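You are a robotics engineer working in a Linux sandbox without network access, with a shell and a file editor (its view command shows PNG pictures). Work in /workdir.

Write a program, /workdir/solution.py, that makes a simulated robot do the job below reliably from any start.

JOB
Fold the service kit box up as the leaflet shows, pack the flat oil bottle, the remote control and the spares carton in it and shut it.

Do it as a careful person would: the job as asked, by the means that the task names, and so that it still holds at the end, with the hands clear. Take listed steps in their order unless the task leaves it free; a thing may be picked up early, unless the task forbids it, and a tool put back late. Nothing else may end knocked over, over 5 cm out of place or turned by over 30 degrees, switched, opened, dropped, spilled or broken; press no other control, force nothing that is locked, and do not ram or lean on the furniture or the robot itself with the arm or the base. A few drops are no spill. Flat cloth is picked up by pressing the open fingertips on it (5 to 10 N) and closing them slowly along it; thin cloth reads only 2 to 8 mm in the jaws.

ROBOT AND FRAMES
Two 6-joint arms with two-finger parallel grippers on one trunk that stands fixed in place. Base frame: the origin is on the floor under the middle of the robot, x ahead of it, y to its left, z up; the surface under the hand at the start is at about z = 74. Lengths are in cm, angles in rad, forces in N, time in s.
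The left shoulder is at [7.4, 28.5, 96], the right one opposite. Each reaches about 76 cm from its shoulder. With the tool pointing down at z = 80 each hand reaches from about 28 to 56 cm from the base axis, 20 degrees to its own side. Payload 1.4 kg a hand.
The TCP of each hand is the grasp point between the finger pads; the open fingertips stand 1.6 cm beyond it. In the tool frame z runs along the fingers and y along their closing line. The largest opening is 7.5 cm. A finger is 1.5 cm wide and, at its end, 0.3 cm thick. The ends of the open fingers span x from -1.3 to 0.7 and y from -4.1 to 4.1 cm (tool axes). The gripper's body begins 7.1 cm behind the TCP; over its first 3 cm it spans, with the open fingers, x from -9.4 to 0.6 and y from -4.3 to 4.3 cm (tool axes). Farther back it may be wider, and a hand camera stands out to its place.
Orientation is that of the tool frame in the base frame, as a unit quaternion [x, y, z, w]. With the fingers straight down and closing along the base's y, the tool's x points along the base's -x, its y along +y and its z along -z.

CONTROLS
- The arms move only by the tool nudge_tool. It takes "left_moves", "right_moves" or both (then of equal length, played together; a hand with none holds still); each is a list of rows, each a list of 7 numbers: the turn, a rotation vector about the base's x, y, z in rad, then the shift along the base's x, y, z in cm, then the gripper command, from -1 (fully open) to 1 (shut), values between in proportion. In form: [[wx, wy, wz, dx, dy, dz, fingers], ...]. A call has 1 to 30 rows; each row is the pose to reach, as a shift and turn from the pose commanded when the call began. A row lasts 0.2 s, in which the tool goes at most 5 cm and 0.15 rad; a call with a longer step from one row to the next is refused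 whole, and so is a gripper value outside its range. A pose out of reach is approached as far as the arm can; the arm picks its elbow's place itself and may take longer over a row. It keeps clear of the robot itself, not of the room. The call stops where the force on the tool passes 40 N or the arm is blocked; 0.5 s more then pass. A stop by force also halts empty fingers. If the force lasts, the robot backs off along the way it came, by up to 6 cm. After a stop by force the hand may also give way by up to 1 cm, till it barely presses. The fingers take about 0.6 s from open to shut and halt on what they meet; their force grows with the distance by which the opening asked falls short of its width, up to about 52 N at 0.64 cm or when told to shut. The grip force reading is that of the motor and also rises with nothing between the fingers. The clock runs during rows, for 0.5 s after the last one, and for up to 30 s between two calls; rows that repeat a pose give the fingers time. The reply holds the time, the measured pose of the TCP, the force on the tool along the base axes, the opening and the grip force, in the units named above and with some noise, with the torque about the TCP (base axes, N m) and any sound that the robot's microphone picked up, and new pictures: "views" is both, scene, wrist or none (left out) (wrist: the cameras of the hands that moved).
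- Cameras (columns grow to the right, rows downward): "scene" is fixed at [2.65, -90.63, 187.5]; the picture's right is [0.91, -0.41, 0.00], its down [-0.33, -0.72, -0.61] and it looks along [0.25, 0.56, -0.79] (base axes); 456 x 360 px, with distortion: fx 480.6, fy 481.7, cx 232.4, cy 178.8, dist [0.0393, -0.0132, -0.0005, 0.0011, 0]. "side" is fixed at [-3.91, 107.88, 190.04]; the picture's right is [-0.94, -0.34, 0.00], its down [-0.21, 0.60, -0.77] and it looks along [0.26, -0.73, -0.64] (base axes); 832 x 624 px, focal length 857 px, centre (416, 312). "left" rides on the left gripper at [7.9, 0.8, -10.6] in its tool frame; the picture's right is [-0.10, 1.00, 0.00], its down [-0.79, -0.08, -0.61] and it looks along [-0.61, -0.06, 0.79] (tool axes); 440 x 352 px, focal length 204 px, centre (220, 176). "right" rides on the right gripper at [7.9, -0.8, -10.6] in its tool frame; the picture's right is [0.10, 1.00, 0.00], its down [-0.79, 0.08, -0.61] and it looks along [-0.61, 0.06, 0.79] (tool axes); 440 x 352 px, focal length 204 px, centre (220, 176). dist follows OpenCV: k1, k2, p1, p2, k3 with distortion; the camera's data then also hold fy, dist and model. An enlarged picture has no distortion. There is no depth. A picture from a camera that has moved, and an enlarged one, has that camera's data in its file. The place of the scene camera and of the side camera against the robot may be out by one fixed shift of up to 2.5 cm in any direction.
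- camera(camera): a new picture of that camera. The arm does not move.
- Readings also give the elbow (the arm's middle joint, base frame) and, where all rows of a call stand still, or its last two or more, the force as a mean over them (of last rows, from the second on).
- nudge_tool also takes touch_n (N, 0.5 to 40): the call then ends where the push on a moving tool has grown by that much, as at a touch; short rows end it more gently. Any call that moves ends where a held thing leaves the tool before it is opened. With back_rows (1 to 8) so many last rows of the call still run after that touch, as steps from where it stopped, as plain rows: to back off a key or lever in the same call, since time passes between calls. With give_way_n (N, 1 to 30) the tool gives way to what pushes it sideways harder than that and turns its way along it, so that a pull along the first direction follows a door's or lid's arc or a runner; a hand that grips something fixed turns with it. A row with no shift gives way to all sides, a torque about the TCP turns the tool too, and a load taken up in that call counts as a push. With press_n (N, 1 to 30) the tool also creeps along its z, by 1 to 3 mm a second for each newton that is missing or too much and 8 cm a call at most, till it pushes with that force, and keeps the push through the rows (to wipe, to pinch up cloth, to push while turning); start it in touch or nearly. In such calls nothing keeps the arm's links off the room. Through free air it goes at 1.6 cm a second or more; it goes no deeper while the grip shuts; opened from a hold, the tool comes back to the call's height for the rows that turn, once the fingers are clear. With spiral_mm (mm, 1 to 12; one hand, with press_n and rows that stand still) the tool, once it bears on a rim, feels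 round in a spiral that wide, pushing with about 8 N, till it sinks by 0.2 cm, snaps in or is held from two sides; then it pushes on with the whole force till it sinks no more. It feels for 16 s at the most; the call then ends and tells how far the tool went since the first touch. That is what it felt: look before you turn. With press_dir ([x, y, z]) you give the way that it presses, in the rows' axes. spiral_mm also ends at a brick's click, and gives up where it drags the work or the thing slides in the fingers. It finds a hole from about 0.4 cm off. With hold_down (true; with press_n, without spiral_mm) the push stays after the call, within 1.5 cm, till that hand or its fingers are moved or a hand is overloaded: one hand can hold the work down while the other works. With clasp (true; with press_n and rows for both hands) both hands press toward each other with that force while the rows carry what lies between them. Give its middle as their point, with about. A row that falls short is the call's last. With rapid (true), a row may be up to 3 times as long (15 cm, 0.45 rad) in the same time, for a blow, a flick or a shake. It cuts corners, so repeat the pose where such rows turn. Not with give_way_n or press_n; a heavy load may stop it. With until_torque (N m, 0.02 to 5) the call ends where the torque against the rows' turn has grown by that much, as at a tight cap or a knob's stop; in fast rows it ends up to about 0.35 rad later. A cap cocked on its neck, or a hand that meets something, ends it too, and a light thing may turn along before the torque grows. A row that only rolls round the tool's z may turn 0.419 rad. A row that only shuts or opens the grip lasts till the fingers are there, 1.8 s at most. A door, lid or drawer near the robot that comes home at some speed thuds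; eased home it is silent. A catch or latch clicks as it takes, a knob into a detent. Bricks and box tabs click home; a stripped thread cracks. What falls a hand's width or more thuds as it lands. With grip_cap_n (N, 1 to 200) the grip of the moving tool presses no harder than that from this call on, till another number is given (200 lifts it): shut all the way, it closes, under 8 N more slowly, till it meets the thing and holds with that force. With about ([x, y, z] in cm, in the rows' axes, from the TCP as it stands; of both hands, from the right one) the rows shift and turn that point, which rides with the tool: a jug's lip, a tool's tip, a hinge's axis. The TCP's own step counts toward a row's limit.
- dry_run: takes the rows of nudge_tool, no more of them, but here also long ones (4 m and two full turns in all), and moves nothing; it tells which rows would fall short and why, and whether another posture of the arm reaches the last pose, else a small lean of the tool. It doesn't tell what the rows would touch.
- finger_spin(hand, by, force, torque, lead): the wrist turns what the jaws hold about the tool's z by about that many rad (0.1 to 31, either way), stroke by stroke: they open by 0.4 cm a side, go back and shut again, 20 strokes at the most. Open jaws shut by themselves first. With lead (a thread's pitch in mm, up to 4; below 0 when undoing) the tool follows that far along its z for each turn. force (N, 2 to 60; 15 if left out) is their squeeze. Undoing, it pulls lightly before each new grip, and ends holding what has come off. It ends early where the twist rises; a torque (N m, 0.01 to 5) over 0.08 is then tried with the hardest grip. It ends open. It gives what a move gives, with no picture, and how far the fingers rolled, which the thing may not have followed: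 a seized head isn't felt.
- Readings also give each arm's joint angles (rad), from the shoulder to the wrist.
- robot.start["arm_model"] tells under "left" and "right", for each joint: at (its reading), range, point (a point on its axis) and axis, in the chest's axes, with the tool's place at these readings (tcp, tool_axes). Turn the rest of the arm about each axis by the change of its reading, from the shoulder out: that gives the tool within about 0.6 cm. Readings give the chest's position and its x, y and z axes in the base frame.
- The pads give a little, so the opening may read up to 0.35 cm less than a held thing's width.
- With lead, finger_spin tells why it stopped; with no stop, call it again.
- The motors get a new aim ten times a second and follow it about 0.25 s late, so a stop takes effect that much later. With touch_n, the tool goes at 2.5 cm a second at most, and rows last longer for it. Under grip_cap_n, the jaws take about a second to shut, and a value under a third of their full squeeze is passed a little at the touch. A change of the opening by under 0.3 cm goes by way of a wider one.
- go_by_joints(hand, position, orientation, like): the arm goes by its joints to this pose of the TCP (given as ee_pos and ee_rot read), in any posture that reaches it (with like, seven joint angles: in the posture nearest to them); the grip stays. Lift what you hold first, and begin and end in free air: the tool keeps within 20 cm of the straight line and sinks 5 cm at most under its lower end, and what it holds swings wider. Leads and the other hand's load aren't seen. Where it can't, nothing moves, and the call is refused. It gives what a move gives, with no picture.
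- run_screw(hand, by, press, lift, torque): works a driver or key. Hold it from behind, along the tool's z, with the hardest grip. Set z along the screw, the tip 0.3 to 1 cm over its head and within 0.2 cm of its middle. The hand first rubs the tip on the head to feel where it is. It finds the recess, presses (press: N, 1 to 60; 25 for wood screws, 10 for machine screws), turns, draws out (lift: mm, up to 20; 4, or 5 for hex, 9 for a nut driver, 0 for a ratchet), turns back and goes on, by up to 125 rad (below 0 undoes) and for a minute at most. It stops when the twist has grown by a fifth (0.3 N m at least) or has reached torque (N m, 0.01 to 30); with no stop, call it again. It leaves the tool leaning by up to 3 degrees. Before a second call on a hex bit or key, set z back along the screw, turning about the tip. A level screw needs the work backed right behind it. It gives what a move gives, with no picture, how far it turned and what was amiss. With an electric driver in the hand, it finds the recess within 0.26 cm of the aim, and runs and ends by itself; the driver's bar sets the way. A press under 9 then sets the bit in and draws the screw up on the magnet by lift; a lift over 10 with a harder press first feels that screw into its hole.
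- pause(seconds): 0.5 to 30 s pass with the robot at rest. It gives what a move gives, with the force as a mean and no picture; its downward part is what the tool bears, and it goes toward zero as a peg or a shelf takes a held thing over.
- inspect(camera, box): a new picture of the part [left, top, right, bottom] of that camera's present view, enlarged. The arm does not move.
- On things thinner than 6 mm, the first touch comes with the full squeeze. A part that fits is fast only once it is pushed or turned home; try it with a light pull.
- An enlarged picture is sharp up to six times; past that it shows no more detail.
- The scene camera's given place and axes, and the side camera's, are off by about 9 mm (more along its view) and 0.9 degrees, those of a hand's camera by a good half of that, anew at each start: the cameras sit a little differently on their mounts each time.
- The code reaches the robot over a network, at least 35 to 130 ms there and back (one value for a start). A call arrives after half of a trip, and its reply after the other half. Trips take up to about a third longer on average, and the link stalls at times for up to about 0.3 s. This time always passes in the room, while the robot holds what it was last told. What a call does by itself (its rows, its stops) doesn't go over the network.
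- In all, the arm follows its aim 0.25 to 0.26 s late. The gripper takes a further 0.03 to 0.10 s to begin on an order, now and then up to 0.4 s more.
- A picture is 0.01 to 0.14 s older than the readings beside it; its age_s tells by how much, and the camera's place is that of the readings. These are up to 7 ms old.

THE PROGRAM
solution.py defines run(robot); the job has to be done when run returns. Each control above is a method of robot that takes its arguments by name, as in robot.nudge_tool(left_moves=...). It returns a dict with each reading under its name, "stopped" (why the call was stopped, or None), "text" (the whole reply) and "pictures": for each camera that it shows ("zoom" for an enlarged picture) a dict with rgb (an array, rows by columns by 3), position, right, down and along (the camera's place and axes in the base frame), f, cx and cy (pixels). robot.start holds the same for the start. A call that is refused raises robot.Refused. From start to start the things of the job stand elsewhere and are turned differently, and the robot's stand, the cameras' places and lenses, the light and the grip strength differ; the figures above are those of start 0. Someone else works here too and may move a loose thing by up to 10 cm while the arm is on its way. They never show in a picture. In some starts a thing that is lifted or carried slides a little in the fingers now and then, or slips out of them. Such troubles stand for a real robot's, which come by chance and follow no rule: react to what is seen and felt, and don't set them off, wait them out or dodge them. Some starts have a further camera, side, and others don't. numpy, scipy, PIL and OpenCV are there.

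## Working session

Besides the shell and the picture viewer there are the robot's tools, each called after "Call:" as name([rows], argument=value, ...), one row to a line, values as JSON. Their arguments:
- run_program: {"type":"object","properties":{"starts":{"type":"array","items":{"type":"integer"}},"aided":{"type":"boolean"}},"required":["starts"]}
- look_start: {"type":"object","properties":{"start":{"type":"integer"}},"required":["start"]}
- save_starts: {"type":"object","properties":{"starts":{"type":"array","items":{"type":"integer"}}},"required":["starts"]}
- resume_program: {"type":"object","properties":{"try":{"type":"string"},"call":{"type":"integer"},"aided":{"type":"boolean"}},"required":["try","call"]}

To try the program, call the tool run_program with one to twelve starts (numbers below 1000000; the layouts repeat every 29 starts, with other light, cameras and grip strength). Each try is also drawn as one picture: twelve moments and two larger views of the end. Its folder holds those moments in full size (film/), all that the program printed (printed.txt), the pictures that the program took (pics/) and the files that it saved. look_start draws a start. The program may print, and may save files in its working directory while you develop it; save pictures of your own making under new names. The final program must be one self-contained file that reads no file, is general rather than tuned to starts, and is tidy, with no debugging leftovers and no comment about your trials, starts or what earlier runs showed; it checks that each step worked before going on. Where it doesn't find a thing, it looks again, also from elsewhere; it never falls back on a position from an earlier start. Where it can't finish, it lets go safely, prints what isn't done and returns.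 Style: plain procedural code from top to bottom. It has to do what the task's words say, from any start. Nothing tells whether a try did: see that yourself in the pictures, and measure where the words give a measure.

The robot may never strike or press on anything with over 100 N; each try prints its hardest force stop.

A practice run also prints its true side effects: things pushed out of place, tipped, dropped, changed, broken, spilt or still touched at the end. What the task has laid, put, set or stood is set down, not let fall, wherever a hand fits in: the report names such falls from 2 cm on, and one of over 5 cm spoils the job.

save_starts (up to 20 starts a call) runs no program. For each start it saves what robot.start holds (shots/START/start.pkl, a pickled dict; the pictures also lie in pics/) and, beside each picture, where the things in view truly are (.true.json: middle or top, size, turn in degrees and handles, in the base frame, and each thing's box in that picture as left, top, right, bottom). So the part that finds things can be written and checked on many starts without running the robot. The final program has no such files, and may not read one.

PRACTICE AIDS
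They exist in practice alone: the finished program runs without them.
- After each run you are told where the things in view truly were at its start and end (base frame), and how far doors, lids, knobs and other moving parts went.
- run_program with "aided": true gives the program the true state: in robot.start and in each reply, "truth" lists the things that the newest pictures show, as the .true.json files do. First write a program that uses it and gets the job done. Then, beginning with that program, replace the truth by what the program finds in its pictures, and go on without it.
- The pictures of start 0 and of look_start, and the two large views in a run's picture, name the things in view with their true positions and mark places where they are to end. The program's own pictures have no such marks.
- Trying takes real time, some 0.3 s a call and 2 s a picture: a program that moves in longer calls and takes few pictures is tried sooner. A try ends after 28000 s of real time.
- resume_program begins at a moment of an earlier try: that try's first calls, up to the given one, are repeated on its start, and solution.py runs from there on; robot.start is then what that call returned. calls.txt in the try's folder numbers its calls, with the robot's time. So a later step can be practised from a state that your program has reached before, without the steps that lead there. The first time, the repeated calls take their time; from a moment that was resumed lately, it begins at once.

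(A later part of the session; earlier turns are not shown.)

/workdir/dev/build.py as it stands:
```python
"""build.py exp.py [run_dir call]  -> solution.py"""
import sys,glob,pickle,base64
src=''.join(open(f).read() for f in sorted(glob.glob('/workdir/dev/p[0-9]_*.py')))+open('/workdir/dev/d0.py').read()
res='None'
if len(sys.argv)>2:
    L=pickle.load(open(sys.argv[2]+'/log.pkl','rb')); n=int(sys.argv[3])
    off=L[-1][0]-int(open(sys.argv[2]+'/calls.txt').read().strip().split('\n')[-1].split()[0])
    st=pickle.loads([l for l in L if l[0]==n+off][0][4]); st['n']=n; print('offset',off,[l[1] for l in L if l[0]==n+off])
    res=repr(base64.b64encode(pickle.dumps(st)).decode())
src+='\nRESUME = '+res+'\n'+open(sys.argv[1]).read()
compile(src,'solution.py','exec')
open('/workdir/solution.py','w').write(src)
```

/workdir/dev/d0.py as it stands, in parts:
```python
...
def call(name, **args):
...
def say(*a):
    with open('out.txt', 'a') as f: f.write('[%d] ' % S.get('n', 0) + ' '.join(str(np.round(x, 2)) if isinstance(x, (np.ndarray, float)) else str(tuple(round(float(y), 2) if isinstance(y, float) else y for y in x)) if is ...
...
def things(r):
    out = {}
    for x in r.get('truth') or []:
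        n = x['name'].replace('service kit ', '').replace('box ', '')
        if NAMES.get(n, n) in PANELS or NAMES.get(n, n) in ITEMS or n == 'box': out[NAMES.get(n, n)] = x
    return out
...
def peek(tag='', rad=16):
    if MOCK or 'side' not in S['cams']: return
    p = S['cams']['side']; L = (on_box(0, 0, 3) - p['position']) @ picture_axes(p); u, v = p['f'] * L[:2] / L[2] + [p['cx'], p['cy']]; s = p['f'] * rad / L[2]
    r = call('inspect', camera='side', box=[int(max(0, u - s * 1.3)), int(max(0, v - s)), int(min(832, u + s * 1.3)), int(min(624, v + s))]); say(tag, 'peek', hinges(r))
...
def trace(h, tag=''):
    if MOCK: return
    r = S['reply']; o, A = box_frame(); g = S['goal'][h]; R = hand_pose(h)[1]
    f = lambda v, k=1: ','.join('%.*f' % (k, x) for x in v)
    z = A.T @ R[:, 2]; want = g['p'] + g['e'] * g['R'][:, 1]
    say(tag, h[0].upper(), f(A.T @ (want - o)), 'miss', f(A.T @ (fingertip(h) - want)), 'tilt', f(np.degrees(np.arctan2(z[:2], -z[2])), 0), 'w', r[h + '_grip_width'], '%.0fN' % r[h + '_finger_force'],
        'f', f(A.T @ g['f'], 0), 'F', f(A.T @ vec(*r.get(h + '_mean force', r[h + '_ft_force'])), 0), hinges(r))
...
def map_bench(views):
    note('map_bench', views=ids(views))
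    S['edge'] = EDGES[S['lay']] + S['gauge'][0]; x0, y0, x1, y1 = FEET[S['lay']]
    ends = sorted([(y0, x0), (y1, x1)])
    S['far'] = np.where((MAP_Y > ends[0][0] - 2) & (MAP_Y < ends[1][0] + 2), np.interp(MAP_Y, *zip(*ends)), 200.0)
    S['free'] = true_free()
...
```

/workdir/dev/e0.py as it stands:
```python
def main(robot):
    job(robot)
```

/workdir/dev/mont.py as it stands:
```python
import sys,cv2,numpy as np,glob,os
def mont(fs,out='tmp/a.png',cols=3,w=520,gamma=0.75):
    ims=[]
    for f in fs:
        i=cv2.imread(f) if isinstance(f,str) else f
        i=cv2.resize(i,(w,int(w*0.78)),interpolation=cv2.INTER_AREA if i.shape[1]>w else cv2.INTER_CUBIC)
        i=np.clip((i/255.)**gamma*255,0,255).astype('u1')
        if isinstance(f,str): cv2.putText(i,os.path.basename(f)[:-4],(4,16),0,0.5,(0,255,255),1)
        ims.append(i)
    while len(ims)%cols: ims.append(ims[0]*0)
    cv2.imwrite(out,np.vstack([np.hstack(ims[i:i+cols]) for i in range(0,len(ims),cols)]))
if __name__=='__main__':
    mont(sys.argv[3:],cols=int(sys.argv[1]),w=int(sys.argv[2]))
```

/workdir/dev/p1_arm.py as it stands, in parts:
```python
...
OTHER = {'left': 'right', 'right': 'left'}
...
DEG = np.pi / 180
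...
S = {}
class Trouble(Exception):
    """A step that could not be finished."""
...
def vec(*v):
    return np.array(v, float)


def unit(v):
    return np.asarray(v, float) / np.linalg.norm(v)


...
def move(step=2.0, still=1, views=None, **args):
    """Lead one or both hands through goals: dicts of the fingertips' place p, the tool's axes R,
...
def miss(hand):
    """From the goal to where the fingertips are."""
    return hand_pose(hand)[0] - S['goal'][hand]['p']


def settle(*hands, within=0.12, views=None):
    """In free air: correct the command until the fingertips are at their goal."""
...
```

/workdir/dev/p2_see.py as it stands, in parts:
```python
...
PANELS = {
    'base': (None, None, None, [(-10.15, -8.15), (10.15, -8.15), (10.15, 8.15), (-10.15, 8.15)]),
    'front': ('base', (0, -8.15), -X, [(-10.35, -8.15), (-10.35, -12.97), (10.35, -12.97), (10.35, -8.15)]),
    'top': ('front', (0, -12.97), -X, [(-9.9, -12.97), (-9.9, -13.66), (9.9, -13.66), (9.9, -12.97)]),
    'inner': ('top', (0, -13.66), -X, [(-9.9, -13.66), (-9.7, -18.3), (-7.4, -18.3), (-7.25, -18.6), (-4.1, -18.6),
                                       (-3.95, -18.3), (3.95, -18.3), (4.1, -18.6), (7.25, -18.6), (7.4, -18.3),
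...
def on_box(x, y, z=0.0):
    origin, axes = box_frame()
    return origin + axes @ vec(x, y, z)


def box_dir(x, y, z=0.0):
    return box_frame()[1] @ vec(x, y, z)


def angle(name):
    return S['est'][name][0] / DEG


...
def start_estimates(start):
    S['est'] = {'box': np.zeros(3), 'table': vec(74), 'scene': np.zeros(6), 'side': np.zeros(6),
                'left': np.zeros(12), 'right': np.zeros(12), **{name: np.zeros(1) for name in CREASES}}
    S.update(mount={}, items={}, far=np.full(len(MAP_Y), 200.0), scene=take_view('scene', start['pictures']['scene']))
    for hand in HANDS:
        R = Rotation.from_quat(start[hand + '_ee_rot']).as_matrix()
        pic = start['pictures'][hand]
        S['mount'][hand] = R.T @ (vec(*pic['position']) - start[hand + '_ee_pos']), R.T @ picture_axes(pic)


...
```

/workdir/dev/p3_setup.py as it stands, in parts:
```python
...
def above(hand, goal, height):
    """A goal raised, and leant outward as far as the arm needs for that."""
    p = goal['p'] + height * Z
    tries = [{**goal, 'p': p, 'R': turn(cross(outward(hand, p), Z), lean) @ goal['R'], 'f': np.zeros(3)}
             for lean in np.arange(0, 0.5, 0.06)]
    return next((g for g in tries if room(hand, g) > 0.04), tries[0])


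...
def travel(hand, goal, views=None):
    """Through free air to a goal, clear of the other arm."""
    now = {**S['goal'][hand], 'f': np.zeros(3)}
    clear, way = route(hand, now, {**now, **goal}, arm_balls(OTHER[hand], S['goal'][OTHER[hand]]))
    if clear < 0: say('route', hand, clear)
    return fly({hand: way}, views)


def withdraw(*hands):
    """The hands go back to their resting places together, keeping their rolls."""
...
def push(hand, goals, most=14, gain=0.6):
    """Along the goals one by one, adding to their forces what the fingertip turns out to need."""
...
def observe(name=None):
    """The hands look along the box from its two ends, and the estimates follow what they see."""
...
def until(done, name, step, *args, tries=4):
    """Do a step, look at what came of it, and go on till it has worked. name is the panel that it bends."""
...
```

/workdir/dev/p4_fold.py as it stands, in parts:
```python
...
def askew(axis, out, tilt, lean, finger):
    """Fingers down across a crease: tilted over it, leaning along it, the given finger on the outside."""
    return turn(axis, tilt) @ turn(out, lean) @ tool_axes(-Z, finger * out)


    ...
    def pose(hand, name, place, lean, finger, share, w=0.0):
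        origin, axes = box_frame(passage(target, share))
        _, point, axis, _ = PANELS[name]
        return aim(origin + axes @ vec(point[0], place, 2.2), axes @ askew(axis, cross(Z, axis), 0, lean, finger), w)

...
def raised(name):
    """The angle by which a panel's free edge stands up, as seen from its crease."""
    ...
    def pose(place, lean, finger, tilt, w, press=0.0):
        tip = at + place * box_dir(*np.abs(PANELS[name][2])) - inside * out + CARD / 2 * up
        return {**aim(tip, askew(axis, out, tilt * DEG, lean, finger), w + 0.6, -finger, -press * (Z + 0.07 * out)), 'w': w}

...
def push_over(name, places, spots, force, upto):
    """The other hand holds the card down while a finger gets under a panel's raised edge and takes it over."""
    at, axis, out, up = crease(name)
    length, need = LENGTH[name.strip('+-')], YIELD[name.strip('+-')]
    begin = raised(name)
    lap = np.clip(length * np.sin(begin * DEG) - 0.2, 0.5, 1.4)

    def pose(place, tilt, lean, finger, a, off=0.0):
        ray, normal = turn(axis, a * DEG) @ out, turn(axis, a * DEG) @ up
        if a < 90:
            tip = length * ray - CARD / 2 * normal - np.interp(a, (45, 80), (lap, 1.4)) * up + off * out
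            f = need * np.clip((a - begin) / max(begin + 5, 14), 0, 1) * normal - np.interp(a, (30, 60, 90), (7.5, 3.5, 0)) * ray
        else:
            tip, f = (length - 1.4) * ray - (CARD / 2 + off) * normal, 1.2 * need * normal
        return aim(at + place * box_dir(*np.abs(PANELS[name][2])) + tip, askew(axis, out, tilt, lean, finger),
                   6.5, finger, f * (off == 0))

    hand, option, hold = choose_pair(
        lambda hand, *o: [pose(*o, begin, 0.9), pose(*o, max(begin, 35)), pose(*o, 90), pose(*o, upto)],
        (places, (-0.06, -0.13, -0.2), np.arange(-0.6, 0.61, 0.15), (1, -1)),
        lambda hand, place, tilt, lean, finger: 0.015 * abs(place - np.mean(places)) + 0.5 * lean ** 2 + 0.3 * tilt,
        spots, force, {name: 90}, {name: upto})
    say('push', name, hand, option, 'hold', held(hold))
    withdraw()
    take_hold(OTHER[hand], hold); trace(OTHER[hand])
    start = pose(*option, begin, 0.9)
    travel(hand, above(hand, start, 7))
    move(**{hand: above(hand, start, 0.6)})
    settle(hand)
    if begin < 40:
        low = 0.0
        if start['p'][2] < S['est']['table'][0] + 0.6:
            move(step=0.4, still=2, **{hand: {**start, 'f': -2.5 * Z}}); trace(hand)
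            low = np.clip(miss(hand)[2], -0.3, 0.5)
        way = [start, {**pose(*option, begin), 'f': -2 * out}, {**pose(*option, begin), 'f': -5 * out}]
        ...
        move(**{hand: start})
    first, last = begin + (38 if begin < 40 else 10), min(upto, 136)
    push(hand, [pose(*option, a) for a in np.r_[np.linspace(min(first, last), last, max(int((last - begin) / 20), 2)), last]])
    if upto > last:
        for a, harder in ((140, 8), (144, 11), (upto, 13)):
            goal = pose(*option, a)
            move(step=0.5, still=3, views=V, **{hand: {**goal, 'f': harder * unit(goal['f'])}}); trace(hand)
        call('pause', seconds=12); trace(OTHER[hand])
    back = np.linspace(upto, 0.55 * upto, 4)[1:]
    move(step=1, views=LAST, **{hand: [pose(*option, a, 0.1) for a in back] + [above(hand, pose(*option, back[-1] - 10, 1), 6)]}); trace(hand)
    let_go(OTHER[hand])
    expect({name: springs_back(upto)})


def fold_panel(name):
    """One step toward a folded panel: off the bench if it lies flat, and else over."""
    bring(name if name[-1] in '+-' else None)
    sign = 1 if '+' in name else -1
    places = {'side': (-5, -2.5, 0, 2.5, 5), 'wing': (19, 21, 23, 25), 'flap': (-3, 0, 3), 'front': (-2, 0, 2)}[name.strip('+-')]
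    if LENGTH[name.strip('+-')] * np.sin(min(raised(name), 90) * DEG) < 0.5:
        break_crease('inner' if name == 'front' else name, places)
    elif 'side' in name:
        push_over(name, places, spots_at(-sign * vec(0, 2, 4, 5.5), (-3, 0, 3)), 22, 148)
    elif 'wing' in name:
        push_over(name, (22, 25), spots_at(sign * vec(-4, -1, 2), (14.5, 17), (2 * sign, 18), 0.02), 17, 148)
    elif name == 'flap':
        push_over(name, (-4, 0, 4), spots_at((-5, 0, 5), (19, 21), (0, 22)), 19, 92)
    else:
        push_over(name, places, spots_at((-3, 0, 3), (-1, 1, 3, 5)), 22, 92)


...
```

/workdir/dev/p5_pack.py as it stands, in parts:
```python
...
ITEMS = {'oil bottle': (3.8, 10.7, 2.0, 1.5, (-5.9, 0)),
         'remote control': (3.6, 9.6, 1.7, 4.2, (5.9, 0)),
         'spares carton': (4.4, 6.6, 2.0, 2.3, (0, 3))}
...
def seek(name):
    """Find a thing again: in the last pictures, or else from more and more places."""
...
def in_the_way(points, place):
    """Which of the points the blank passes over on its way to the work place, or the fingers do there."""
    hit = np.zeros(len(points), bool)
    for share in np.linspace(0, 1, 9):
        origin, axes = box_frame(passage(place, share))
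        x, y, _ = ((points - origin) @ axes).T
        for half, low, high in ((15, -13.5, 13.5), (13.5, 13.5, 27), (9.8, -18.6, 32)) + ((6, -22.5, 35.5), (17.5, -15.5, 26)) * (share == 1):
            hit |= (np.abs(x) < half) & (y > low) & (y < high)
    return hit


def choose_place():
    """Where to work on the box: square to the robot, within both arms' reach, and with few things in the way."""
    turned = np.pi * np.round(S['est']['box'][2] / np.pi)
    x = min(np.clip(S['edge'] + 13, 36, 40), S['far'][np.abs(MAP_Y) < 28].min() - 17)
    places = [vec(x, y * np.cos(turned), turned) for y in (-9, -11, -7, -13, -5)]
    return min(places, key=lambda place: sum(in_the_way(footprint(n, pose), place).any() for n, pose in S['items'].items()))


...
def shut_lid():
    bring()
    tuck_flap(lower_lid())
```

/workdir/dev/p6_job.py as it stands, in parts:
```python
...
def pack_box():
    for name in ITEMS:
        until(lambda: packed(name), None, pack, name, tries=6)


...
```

```bash
cd /workdir; sed -i 's/ \* (share == 1):/ * int(share):/' dev/p5_pack.py; python3 dev/build.py dev/e0.py; export OMP_NUM_THREADS=1; python3 dev/mock.py 7 | cut -c1-200 & python3 dev/mock.py 0 > tmp/m0.txt; wait; cut -c1-200 tmp/m0.txt
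```

```text
The box is folded, packed and shut.
[5] layout 7 gauge [0. 0. 0.] [74.]
[7] place [36. -9. -0.] edge 21.0 far 60.0
[7] park spares carton [36. 32.  0.]
[7] carry spares carton left (1, 1, -0.0, 0)
[22] slide left (0, 21, 0, -0.25)
[22] slide right (0, -2, 0, 0.25)
[30] break side+ right (0, -0.05, -1) 21
[44] push side+ right (-5, -0.2, 0.3, 1) hold (-4.0, 3.0, 0.03, -0.04)
[69] break side- left (0, -0.0, -1) 21
[83] push side- left (5, -0.13, 0.3, -1) hold (2.0, -3.0, -0.05, 0.52)
[106] ear ear+ right (-0.15, 1.8, 0.25) hold (-4.0, 2.0, 0.03, -0.04)
[127] ear ear- right (0.25, 1.8, 0.5) hold (0.0, 2.0, 0.03, -0.04)
[148] ear rear+ left (0.05, -1.8, -0.5) hold (0.0, -6.0, 0.04, 0.02)
[170] ear rear- left (0.65, 0.9, -0.5) hold (4.0, -2.0, 0.04, 0.02)
[191] break inner right (-2, -0.0, -1) 21
[205] push front right (2, -0.2, -0.15, -1) hold (-3.0, 5.0, 0.15, -0.19)
[222] roll right (1.5, -0.3, -1) hold (-3.0, 5.0, 0.03, -0.04)
[243] NOTE ('heard: click',)
[250] break wing+ left (21, -0.0, 1) 21
[264] push wing+ left (25, -0.2, -0.15, -1) hold (-1.0, 14.5, 0.34, 0.03)
[288] break wing- left (21, -0.0, -1) 21
[302] push wing- left (25, -0.06, 0.3, 1) hold (-2.0, 14.5, -0.05, 0.34)
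[328] break flap left (0, -0.0, 1) 21
[342] push flap left (4, -0.2, 0.15, 1) hold (-5.0, 19.0, 0.13, 0.21)
[359] raise left (0, -0.3, 1, -30, 60) hold (0.0, 0.0, 0.2, 0.14)
[374] carry oil bottle right (1, -1, -0.0, 0)
[387] carry remote control right (-1, -1, 0.15, 0)
[400] carry spares carton left (1, 1, -0.0, 0)
[413] lower left (0.25, -0.9, -0.25) hold (-6.0, -7.95, -0.19, 0.44)
[423] tuck (0.45, 0.6, 0.75) (0.15, 0.17, 0.2) [ 0.02  0.75 -0.66]
[426] post (0.05, -0.9, -0.25) (0.37, 0.37) [-0.14 -0.21 -0.97]
[451] END 1107.2
 cpu 54.8 sim 1107 calls 408
The box is folded, packed and shut.
[5] layout 0 gauge [0. 0. 0.] [74.]
[7] place [36.    9.   -3.14] edge 23.0 far 70.0
[7] park spares carton [36. 36.  0.]
[7] carry spares carton left (1, 1, -0.0, 0)
[20] slide left (0, -2, 0.2, -0.25)
[20] slide right (0, 21, 0, 0.25)
[28] break side+ left (0, -0.0, -1) 21
[42] push side+ right (5, -0.06, -0.3, 1) hold (-5.5, -3.0, -0.24, -0.16)
[66] break side- left (0, 0.05, 1) 21
[80] push side- left (-5, -0.2, -0.15, -1) hold (2.0, 3.0, 0.03, 0.04)
[105] ear ear+ left (0.25, -1.8, -0.5) hold (0.0, 2.0, 0.03, 0.04)
[126] ear ear- left (-0.15, -1.8, -0.25) hold (4.0, 2.0, 0.03, 0.04)
[147] ear rear+ right (0.65, -0.9, 0.5) hold (-4.0, -2.0, 0.04, -0.02)
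[168] ear rear- right (0.05, 1.8, 0.5) hold (-0.0, -6.0, 0.04, -0.02)
[190] break inner left (2, -0.0, 1) 21
[204] push front left (-2, -0.2, 0.15, 1) hold (3.0, 5.0, 0.15, 0.19)
[221] roll left (-1.5, 0.3, 1) hold (3.0, 5.0, 0.03, 0.04)
[242] NOTE ('heard: click',)
[249] break wing+ right (21, -0.0, 1) 21
[263] push wing+ right (25, -0.06, -0.3, -1) hold (-1.0, 17.0, -0.04, -0.34)
[289] break wing- right (21, -0.0, -1) 21
[303] push wing- right (25, -0.2, 0.15, 1) hold (4.0, 14.5, 0.03, -0.04)
[327] break flap right (0, -0.0, -1) 21
[341] push flap right (-4, -0.2, -0.15, -1) hold (5.0, 19.0, 0.13, -0.21)
[358] raise right (0, 0.3, -1, -30, 60) hold (0.0, 0.0, 0.2, -0.14)
[373] carry oil bottle right (1, 1, -0.3, 0)
[386] carry remote control right (1, 1, -0.15, 0)
[399] carry spares carton left (1, -1, -0.0, 0)
[412] lower right (0.25, 0.9, 0.25) hold (6.0, -7.95, -0.19, -0.44)
[422] tuck (0.45, -0.6, -0.75) (0.15, 0.17, 0.2) [ 0.02 -0.75 -0.66]
[425] post (0.05, 0.9, 0.25) (0.37, 0.37) [-0.14  0.21 -0.97]
[450] END 1105.7
 cpu 56.0 sim 1106 calls 407
```

```bash
cd /workdir; sed -i "s/np.clip(S\['edge'\] + 13, 36, 40)/np.clip(S['edge'] + 13, 38, 40)/" dev/p5_pack.py
cat > dev/e1.py <<'E'
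def main(robot):
    global V
    S['anchor'] = vec(41.3, -7.9, -10 * DEG); S['lay'] = 7; S['items'] = {}; S['T'] = things(robot.start)
    map_bench([])
    S['place'] = vec(39.5, -8, 0.02)
    observe()
    for name in ITEMS: seek(name)
    say(S['items'])
    for name, least in (('wing+', 84), ('wing-', 84), ('flap', 35)):
        until(lambda: angle(name) > least, name, fold_panel, name, tries=6)
    until(lambda: angle('back') + angle('lid') > 13, 'lid', raise_back)
    pack_box()
    V = 'wrist'
    shut_lid(); withdraw(); peek(); call('pause', seconds=20); observe('lid')
E
python3 dev/build.py dev/e1.py runs/053_start7 417
```

```text
offset 0 ['nudge_tool']
```

Call:
resume_program(try="053_start7", call=417, aided=true)

```text
start 7: the program ran to its end; ended at 1284 s after 146 calls; force stops 0; side effects: none; picture: runs/056_start7/film.png
truly, at the start (base frame, cm): service kit box middle [41.3, -7.9, 74.1], turned -10.0 degrees; flat oil bottle middle [42.3, -39.9, 75.0], turned 101.0 degrees; service kit box inside top [41.3, -7.7, 74.3], turned -10.0 degrees; remote control middle [30.0, -34.9, 74.8], turned -107.0 degrees; spares carton middle [30.3, 27.5, 75.0], turned -177.0 degrees; service kit box left back ear middle [30.9, 4.7, 74.1], turned to 0.0 degrees (shut 90.0, open 0.0); service kit box inner wall middle [38.4, -23.6, 74.1], turned to -0.0 degrees (shut 90.0, open 0.0); service kit box wall top middle [38.9, -21.0, 74.1], turned to -0.0 degrees (shut 90.0, open 0.0); service kit box front wall middle [39.4, -18.3, 74.1], turned to -0.0 degrees (shut 90.0, open 0.0); service kit box left side middle [28.9, -5.6, 74.1], turned to 0.0 degrees (shut 90.0, open 0.0); service kit box left front ear middle [27.0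, -16.2, 74.1], turned to -0.0 degrees (shut 90.0, open 0.0); service kit box left lid wing middle [33.7, 14.8, 74.1], turned to 0.0 degrees (shut 90.0, open 0.0); service kit box back wall middle [43.2, 2.5, 74.1], turned to -0.0 degrees (shut 90.0, open 0.0); service kit box right front ear middle [51.7, -20.7, 74.1], turned to -0.0 degrees (shut 90.0, open 0.0); service kit box lid middle [45.0, 12.4, 74.1], turned to 0.0 degrees (shut 90.0, open 0.0); service kit box right side middle [53.7, -10.1, 74.1], turned to 0.0 degrees (shut 90.0, open 0.0)
truly, at the end (base frame, cm): service kit box middle [39.0, -6.7, 74.2], turned 1.0 degrees; flat oil bottle middle [42.3, -39.9, 75.0], turned 101.0 degrees; service kit box inside top [39.0, -6.5, 74.3], turned 1.0 degrees; remote control middle [30.0, -34.9, 74.8], turned -107.0 degrees; spares carton middle [28.8, 28.1, 75.0], turned 162.0 degrees; service kit box wall top middle [39.2, -14.5, 79.0], turned to 80.0 degrees (shut 90.0, open 0.0); service kit box front wall middle [39.2, -14.8, 76.6], turned to 89.5 degrees (shut 90.0, open 0.0); service kit box inner wall middle [39.2, -14.1, 76.7], turned to 99.1 degrees (shut 90.0, open 0.0); service kit box lid flap middle [38.4, 23.6, 74.2], turned to 0.3 degrees (shut 90.0, open 0.0); service kit box lid middle [38.6, 14.0, 74.1], turned to 0.1 degrees (shut 90.0, open 0.0); service kit box right lid wing middle [48.7, 14.5, 75.9], turned to 76.1 degrees (shut 90.0, open 0.0); service kit box left lid wing middle [28.9, 14.1, 76.0], turned to 91.2 degrees (shut 90.0, open 0.0); service kit box left side middle [28.8, -6.9, 76.6], turned to 89.6 degrees (shut 90.0, open 0.0); service kit box right side middle [49.2, -6.4, 76.6], turned to 89.6 degrees (shut 90.0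, open 0.0); service kit box back wall middle [38.8, 3.9, 74.2], turned to -0.1 degrees (shut 90.0, open 0.0); service kit box right back ear middle [46.3, 1.3, 76.6], turned to 90.7 degrees (shut 90.0, open 0.0)
truly, parts that move: service kit box left back ear turns from 90 (shut) to 0 (open) degrees: 0 at the start, 0 to 87.7 on the way, 87.5 at the end; service kit box inner wall turns from 90 (shut) to 0 (open) degrees: -0 at the start, -0 to 99.2 on the way, 99.1 at the end; service kit box wall top turns from 90 (shut) to 0 (open) degrees: -0 at the start, -0 to 80 on the way, 80 at the end; service kit box front wall turns from 90 (shut) to 0 (open) degrees: -0 at the start, -0 to 89.5 on the way, 89.5 at the end; service kit box left side turns from 90 (shut) to 0 (open) degrees: 0 at the start, 0 to 89.9 on the way, 89.6 at the end; service kit box left front ear turns from 90 (shut) to 0 (open) degrees: -0 at the start, -0 to -0 on the way, -0 at the end; service kit box left lid wing turns from 90 (shut) to 0 (open) degrees: 0 at the start, 0 to 91.5 on the way, 91.2 at the end; service kit box back wall turns from 90 (shut) to 0 (open) degrees: -0 at the start, -0.1 to -0 on the way, -0.1 at the end
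```

```bash
cd /workdir; cat > dev/out.sh <<'E'
cat /workdir/runs/$1*/out.txt | sed -E -e 's/np.float64//g' -e 's/([0-9]\.[0-9]{2})[0-9]{6,}(e-[0-9]+)?/\1/g' -e 's/-0\.0\b/0/g' -e 's/ +/ /g' | cut -c1-${2:-170}
E
sh dev/out.sh 056 | head -70; cat runs/056*/printed.txt
```

```text
[420] SEEN t=895 [39.53 -6.06 0.03] front=90 top=80 inner=99 side+=90 ear+=90 rear+=91 wing+=11 side-=90 ear-=90 rear-=88 wing-=92
[426] {'oil bottle': array([ 43.55, -39.10, 1.77]), 'remote control': array([ 31.17, -34.29, -1.85]), 'spares carton': array([29.070809 , 28.57, 2.86])}
[426] push wing+ left (25, -0.2, -0.3, -1) hold (-1.0, 14.5, 0.16, 0.19)
[430] R -1.0,14.5,0.3 miss 0.2,0.5,0.5 tilt 10,11 w 0.0 42N f 0,0,-17 F -1,-1,21 top=80 inner=99 side+=90 rear+=91 wing+=11 side-=90 rear-=88 wing-=91 box [38.8, -6.8, 74
[436] L 13.7,25.0,0.2 miss -0.9,-0.2,-0.2 tilt -14,-18 w 6.52 2N f -5,-0,0 F 6,0,-1 wing+=12
[437] L 13.1,25.0,1.8 miss -0.9,-0.2,-0.1 tilt -13,-18 w 6.56 4N f -9,-0,0 F 9,0,0 wing+=38
[438] L 12.5,25.0,2.4 miss -0.7,-0.2,-0.3 tilt -13,-18 w 6.56 3N f -7,0,-0 F 8,1,-1 wing+=45
[439] L 11.5,25.0,2.7 miss -0.3,-0.1,-0.1 tilt -12,-18 w 6.54 2N f -5,0,0 F 6,0,-1 wing+=55
[440] L 10.3,25.0,2.8 miss 0.1,-0.1,0.2 tilt -11,-18 w 6.54 2N f -5,0,1 F 7,1,-0 wing+=68
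[441] L 9.3,25.0,2.8 miss -0.3,0,0.3 tilt -12,-18 w 6.52 2N f -6,0,-1 F 5,1,2 wing+=92
[442] L 8.6,25.0,2.5 miss -0.4,-0.1,0.0 tilt -13,-18 w 6.52 1N f -4,0,-3 F 5,1,2 wing+=110
[443] L 7.9,25.0,2.1 miss 0.1,0.1,-0.1 tilt -11,-17 w 6.52 2N f -3,0,-5 F 5,1,4 wing+=117
[444] L 7.9,25.0,2.1 miss 0.1,0.1,-0.1 tilt -11,-17 w 6.52 2N f -3,0,-5 F 4,0,4 
[445] L 7.8,25.0,2.0 miss -0.2,0.0,-0.3 tilt -12,-17 w 6.54 1N f -5,0,-6 F 6,-1,2 wing+=131
[446] L 7.6,25.0,1.8 miss -4.7,0.8,-1.7 tilt -21,-14 w 6.5 0N f -6,-0,-9 F 2,-0,3 wing+=88 box [38.9, -6.8, 74.2] 1.0 t0
[447] L 7.5,25.0,1.7 miss -4.7,0.9,-1.6 tilt -21,-14 w 6.5 0N f -7,0,-11 F 4,0,6 wing+=84
[448] R -1.0,14.5,0.3 miss 0.1,0.5,0.5 tilt 10,11 w 0.0 41N f 0,0,-17 F -1,-1,21 
[449] L 12.1,25.0,8.7 miss 0.1,0,0.1 tilt -12,-18 w 6.5 0N f 0,0,0 F 3,-0,0 wing+=64
[454] SEEN t=979 [39.63 -6.06 0.03] front=90 top=80 inner=99 side+=90 ear+=90 rear+=91 wing+=64 side-=90 ear-=90 rear-=88 wing-=91
[454] push wing+ left (25, -0.2, -0.3, -1) hold (-1.0, 14.5, 0.16, 0.19)
[457] R -1.0,14.5,0.3 miss 0,0.3,0.5 tilt 10,10 w 0.0 42N f 0,0,-17 F -2,-2,20 
[461] L 10.9,25.0,2.6 miss -1.0,0,-0.7 tilt -14,-17 w 6.48 0N f -1,-0,-2 F 2,-0,-1 wing+=73
[462] L 9.1,25.0,2.7 miss -2.1,-0.1,-0.5 tilt -16,-18 w 6.48 1N f -5,0,-1 F 5,0,1 wing+=134
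[463] L 7.9,25.0,2.1 miss -1.3,0.0,-0.3 tilt -15,-17 w 6.48 0N f -2,1,-3 F 2,0,3 wing+=145
[464] L 7.9,25.0,2.1 miss -1.2,0.1,-0.4 tilt -14,-17 w 6.48 0N f -1,1,-3 F 2,0,2 wing+=144
[465] L 7.8,25.0,2.0 miss -2.4,0.2,-0.9 tilt -16,-17 w 6.48 1N f -5,0,-6 F 3,-0,2 wing+=165
[466] L 7.6,25.0,1.8 miss -4.7,0.8,-1.7 tilt -21,-15 w 6.48 0N f -6,-0,-9 F 1,0,3 wing+=88
[467] L 7.5,25.0,1.7 miss -4.7,0.8,-1.6 tilt -21,-14 w 6.48 0N f -7,0,-11 F 3,0,5 
[468] R -1.0,14.5,0.3 miss 0.1,0.3,0.5 tilt 10,10 w 0.0 41N f 0,0,-17 F -2,-2,21 box [38.9, -6.7, 74.2] 1.0 t0
[469] L 12.1,25.0,8.5 miss 0.1,0,-0.1 tilt -12,-18 w 6.48 0N f 0,0,0 F 1,0,-1 wing+=68
[474] SEEN t=1039 [39.63 -5.96 0.04] front=90 top=80 inner=99 side+=90 ear+=90 rear+=91 wing+=68 side-=90 ear-=90 rear-=88 wing-=91
[474] push wing+ left (25, -0.2, -0.3, -1) hold (-1.0, 14.5, 0.16, 0.19)
[477] R -1.0,14.5,0.3 miss 0.0,0.4,0.5 tilt 10,11 w 0.0 41N f 0,0,-17 F -1,-1,21 
[484] L 10.7,25.0,2.7 miss -0.8,0.1,-0.5 tilt -13,-18 w 6.48 0N f -1,-0,-1 F 3,-1,-1 wing+=75
[485] L 9.1,25.0,2.7 miss -2.1,0.1,-0.5 tilt -16,-18 w 6.5 0N f -6,0,-1 F 4,0,0 wing+=137
[486] L 7.9,25.0,2.1 miss -1.7,0.1,-0.6 tilt -15,-17 w 6.48 0N f -2,0,-4 F 2,1,3 wing+=152
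[487] L 7.9,25.0,2.1 miss -1.4,0.2,-0.6 tilt -15,-17 w 6.48 0N f -1,0,-3 F 2,1,2 wing+=149
[488] L 7.8,25.0,2.0 miss -2.3,0.2,-0.9 tilt -16,-16 w 6.48 1N f -5,-0,-6 F 3,-0,2 wing+=165
[489] L 7.6,25.0,1.8 miss -4.6,0.8,-1.7 tilt -21,-15 w 6.48 0N f -6,-0,-9 F 2,0,3 wing+=91
[490] L 7.5,25.0,1.7 miss -4.5,0.9,-1.6 tilt -21,-14 w 6.48 0N f -7,-0,-11 F 5,0,7 
[491] R -1.0,14.5,0.3 miss -0.1,0.4,0.5 tilt 10,11 w 0.0 41N f 0,0,-17 F -1,-1,20 
[492] L 12.1,25.0,8.6 miss 0.1,0,-0.1 tilt -11,-17 w 6.48 0N f 0,0,0 F 0,0,-1 wing+=71
[497] SEEN t=1101 [39.63 -5.96 0.04] front=90 top=80 inner=99 side+=90 ear+=90 rear+=91 wing+=71 side-=90 ear-=90 rear-=88 wing-=91
[497] push wing+ left (25, -0.2, -0.3, -1) hold (-1.0, 14.5, 0.16, 0.19)
[500] R -1.0,14.5,0.3 miss 0.1,0.4,0.4 tilt 10,11 w 0.0 41N f 0,0,-17 F -1,-0,21 
[504] L 10.5,25.0,2.7 miss -0.6,-0.1,-0.5 tilt -13,-17 w 6.48 0N f -1,0,-1 F 1,-0,-0 wing+=76
[505] L 9.0,25.0,2.7 miss -2.5,0,-0.6 tilt -17,-17 w 6.48 1N f -6,0,-1 F 4,0,0 wing+=143
[506] L 7.9,25.0,2.1 miss -1.8,0.1,-0.6 tilt -16,-17 w 6.48 0N f -2,0,-3 F 2,1,2 wing+=153
[507] L 7.9,25.0,2.1 miss -1.4,0.1,-0.6 tilt -15,-17 w 6.48 0N f -1,1,-3 F 1,0,2 wing+=149
[508] L 7.8,25.0,2.0 miss -2.6,0.2,-1.0 tilt -17,-16 w 6.48 0N f -5,-0,-6 F 3,0,2 wing+=168
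[509] L 7.6,25.0,1.8 miss -4.9,0.7,-1.6 tilt -22,-14 w 6.48 0N f -6,-0,-9 F 1,0,3 wing+=94
[510] L 7.5,25.0,1.7 miss -4.9,0.8,-1.6 tilt -22,-14 w 6.48 0N f -7,-0,-11 F 3,1,5 wing+=93
[511] R -1.0,14.5,0.3 miss 0.0,0.5,0.5 tilt 10,11 w 0.0 41N f 0,0,-17 F -1,-1,20 
[512] L 12.1,25.0,8.5 miss 0.1,-0.1,-0.1 tilt -11,-17 w 6.48 0N f 0,0,0 F -2,0,-1 wing+=74
[517] SEEN t=1160 [39.63 -5.96 0.04] front=90 top=80 inner=99 side+=90 ear+=90 rear+=91 wing+=74 side-=90 ear-=90 rear-=88 wing-=91
[517] push wing+ left (25, -0.2, -0.3, -1) hold (-1.0, 14.5, 0.16, 0.19)
[520] R -1.0,14.5,0.3 miss -0.1,0.4,0.5 tilt 10,10 w 0.0 41N f 0,0,-17 F -1,-1,19 
[527] L 10.3,25.0,2.8 miss -0.4,-0.1,-0.4 tilt -13,-17 w 6.48 0N f -1,-0,-1 F 3,-0,-1 wing+=76 box [39.0, -6.7, 74.2] 1.0 t0
[528] L 8.9,25.0,2.7 miss -2.3,-0.1,-0.6 tilt -17,-17 w 6.5 0N f -6,0,-1 F 4,-0,0 wing+=143
[529] L 7.9,25.0,2.1 miss -1.6,0.1,-0.4 tilt -15,-17 w 6.48 0N f -3,1,-3 F 1,-0,3 wing+=150
[530] L 7.9,25.0,2.1 miss -1.3,0.1,-0.5 tilt -15,-17 w 6.48 0N f -1,1,-3 F 1,1,2 wing+=148
[531] L 7.8,25.0,2.0 miss -2.4,0.3,-1.0 tilt -17,-16 w 6.48 1N f -5,-0,-6 F 3,-0,2 wing+=166
[532] L 7.6,25.0,1.8 miss -4.3,0.8,-1.7 tilt -20,-14 w 6.48 0N f -6,0,-9 F 3,0,4 wing+=95
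[533] L 7.5,25.0,1.7 miss -4.3,0.9,-1.6 tilt -20,-14 w 6.48 1N f -7,0,-11 F 3,-0,5 
[534] R -1.0,14.5,0.3 miss -0.1,0.4,0.5 tilt 10,10 w 0.0 42N f 0,0,-17 F -2,-1,20 
[535] L 12.1,25.0,8.5 miss 0.2,0.1,-0.1 tilt -11,-17 w 6.48 0N f 0,0,0 F -0,-0,-1 wing+=75
[540] SEEN t=1222 [39.73 -5.96 0.04] front=90 top=80 inner=99 side+=90 ear+=90 rear+=91 wing+=75 side-=90 ear-=90 rear-=88 wing-=91
[540] push wing+ left (25, -0.2, -0.3, -1) hold (-1.0, 14.5, 0.16, 0.19)
[543] R -1.0,14.5,0.3 miss 0.1,0.3,0.5 tilt 10,10 w 0.0 41N f 0,0,-17 F -2,-2,20 
[550] L 10.2,25.0,2.8 miss -0.5,0.1,-0.2 tilt -12,-17 w 6.5 0N f -1,0,-0 F 1,-0,-0 wing+=79
```

```bash
cd /workdir/dev; python3 - <<'E'
s=open('p4_fold.py').read()
def rep(a,b):
    global s
    assert s.count(a)==1,a
    s=s.replace(a,b)
rep('''    begin = raised(name)
    lap =''','''    begin, felt = raised(name), np.zeros(3)
    need *= 1 if begin < 40 else 0.4
    lap =''')
rep('''box_dir(*np.abs(PANELS[name][2])) + tip, askew(axis, out, tilt, lean, finger),
                   6.5''','''box_dir(*np.abs(PANELS[name][2])) + tip + felt, askew(axis, out, tilt, lean, finger),
                   6.5''')
i=s.index("    start = pose(*option, begin, 0.9)\n    travel"); j=s.index("    back = np.linspace(upto, 0.55")
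s=s[:i]+'''    felt += S['felt'].get((name, hand), 0)
    start = pose(*option, begin, 1)
    travel(hand, above(hand, start, 7))
    move(**{hand: above(hand, start, 0.6)})
    settle(hand)
    if begin < 40:
        if begin < 20:
            floor = {**start, 'p': vec(*start['p'][:2], on_box(0, 0)[2] + start['p'][2] - (start['p'] + start['e'] * start['R'][:, 1])[2])}
            move(step=0.4, still=2, **{hand: {**floor, 'f': -3 * Z}}); trace(hand)
            felt[2] = np.clip(miss(hand)[2], -0.3, 0.6)
        edge = pose(*option, begin)
        move(step=0.35, still=2, views=V, **{hand: [pose(*option, begin, 1), {**edge, 'f': -2 * out}, {'f': -5 * out}]}); trace(hand)
        if begin < 28:
            felt += np.clip(miss(hand) @ out, -1, 0.8) * out
            S['felt'][name, hand] = felt
        move(step=0.5, views=V, **{hand: [pose(*option, begin + more) for more in (6, 14, 24)]}); trace(hand)
    else:
        move(**{hand: start})
    last = 136 if 'side' in name else upto
    steps = [a for a in (35, 52, 68, 84, 100, 114, 126, 136, 145) if begin + (30 if begin < 40 else 5) < a < last - 3]
    push(hand, [pose(*option, a) for a in steps + [last, last]])
    for a, harder in ((140, 8), (144, 11), (upto, 13)) if upto > last else ():
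        goal = pose(*option, a)
        move(step=0.5, still=3, views=V, **{hand: {**goal, 'f': harder * unit(goal['f'])}}); trace(hand)
        if np.linalg.norm(miss(hand)) > 3:
            raise Trouble('the %s hand lost its touch' % hand)
        if miss(hand) @ unit(goal['f']) > 0.8:
            break
    if upto > 100:
        call('pause', seconds=12); trace(OTHER[hand])
'''+s[j:]
rep("(2 * sign, 18), 0.02), 17, 148)","(2 * sign, 18), 0.02), 17, 153)")
open('p4_fold.py','w').write(s)
s=open('p2_see.py').read()
rep("S.update(mount={}, items={},","S.update(mount={}, items={}, felt={},")
open('p2_see.py','w').write(s)
E
cd /workdir; sed -i "s/S\['items'\] = {};/S['items'] = {}; S['felt'] = {};/; s/name, fold_panel, name, tries=6/name, fold_panel, name, tries=3/" dev/e1.py;  python3 dev/build.py dev/e1.py runs/053_start7 417; python3 dev/mont.py 3 520 runs/056*/c419_zoom.png runs/056*/c420_left.png runs/056*/c420_right.png runs/056*/c42[1-4]_*.png
```

```text
offset 0 ['nudge_tool']
```

Call:
resume_program(try="053_start7", call=417, aided=true)

```text
start 7: the program ran to its end; ended at 1342 s after 188 calls; force stops 0; side effects: none; picture: runs/057_start7/film.png
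truly, at the start (base frame, cm): service kit box middle [41.3, -7.9, 74.1], turned -10.0 degrees; flat oil bottle middle [42.3, -39.9, 75.0], turned 101.0 degrees; service kit box inside top [41.3, -7.7, 74.3], turned -10.0 degrees; remote control middle [30.0, -34.9, 74.8], turned -107.0 degrees; spares carton middle [30.3, 27.5, 75.0], turned -177.0 degrees; service kit box left back ear middle [30.9, 4.7, 74.1], turned to 0.0 degrees (shut 90.0, open 0.0); service kit box inner wall middle [38.4, -23.6, 74.1], turned to -0.0 degrees (shut 90.0, open 0.0); service kit box wall top middle [38.9, -21.0, 74.1], turned to -0.0 degrees (shut 90.0, open 0.0); service kit box front wall middle [39.4, -18.3, 74.1], turned to -0.0 degrees (shut 90.0, open 0.0); service kit box left side middle [28.9, -5.6, 74.1], turned to 0.0 degrees (shut 90.0, open 0.0); service kit box left front ear middle [27.0, -16.2, 74.1], turned to -0.0 degrees (shut 90.0, open 0.0); service kit box left lid wing middle [33.7, 14.8, 74.1], turned to 0.0 degrees (shut 90.0, open 0.0); service kit box back wall middle [43.2, 2.5, 74.1], turned to -0.0 degrees (shut 90.0, open 0.0); service kit box right front ear middle [51.7, -20.7, 74.1], turned to -0.0 degrees (shut 90.0, open 0.0); service kit box lid middle [45.0, 12.4, 74.1], turned to 0.0 degrees (shut 90.0, open 0.0); service kit box right side middle [53.7, -10.1, 74.1], turned to 0.0 degrees (shut 90.0, open 0.0)
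truly, at the end (base frame, cm): service kit box middle [38.8, -8.2, 74.1], turned 0.0 degrees; flat oil bottle middle [32.6, -8.3, 75.3], turned -180.0 degrees; service kit box inside top [38.8, -8.1, 74.3], turned 0.0 degrees; remote control middle [44.6, -8.0, 75.1], turned 0.0 degrees; spares carton middle [38.8, -4.9, 75.3], turned 0.0 degrees; service kit box wall top middle [38.8, -16.1, 79.0], turned to 80.0 degrees (shut 90.0, open 0.0); service kit box front wall middle [38.8, -16.4, 76.6], turned to 89.5 degrees (shut 90.0, open 0.0); service kit box inner wall middle [38.8, -15.7, 76.7], turned to 99.0 degrees (shut 90.0, open 0.0); service kit box lid flap middle [38.8, 0.5, 93.9], turned to 63.7 degrees (shut 90.0, open 0.0); service kit box lid middle [38.8, 2.6, 85.5], turned to 41.8 degrees (shut 90.0, open 0.0); service kit box right side middle [49.0, -8.3, 76.6], turned to 89.6 degrees (shut 90.0, open 0.0); service kit box left lid wing middle [29.2, 0.8, 85.8], turned to 91.3 degrees (shut 90.0, open 0.0); service kit box left side middle [28.6, -8.2, 76.6], turned to 89.7 degrees (shut 90.0, open 0.0); service kit box right lid wing middle [48.5, 0.7, 85.8], turned to 91.1 degrees (shut 90.0, open 0.0); service kit box back wall middle [38.8, 1.5, 76.0], turned to 50.7 degrees (shut 90.0, open 0.0); service kit box right back ear middle [46.3, -0.5, 76.6], turned to 90.7 degrees (shut 90.0, open 0.0)
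truly, parts that move: service kit box left back ear turns from 90 (shut) to 0 (open) degrees: 0 at the start, 0 to 90.1 on the way, 88.1 at the end; service kit box inner wall turns from 90 (shut) to 0 (open) degrees: -0 at the start, -0 to 99.2 on the way, 99 at the end; service kit box wall top turns from 90 (shut) to 0 (open) degrees: -0 at the start, -0 to 80 on the way, 80 at the end; service kit box front wall turns from 90 (shut) to 0 (open) degrees: -0 at the start, -0 to 90.2 on the way, 89.5 at the end; service kit box left side turns from 90 (shut) to 0 (open) degrees: 0 at the start, 0 to 89.9 on the way, 89.7 at the end; service kit box left front ear turns from 90 (shut) to 0 (open) degrees: -0 at the start, -0 to -0 on the way, -0 at the end; service kit box left lid wing turns from 90 (shut) to 0 (open) degrees: 0 at the start, 0 to 91.5 on the way, 91.3 at the end; service kit box back wall turns from 90 (shut) to 0 (open) degrees: -0 at the start, -0.1 to 90.5 on the way, 50.7 at the end
```

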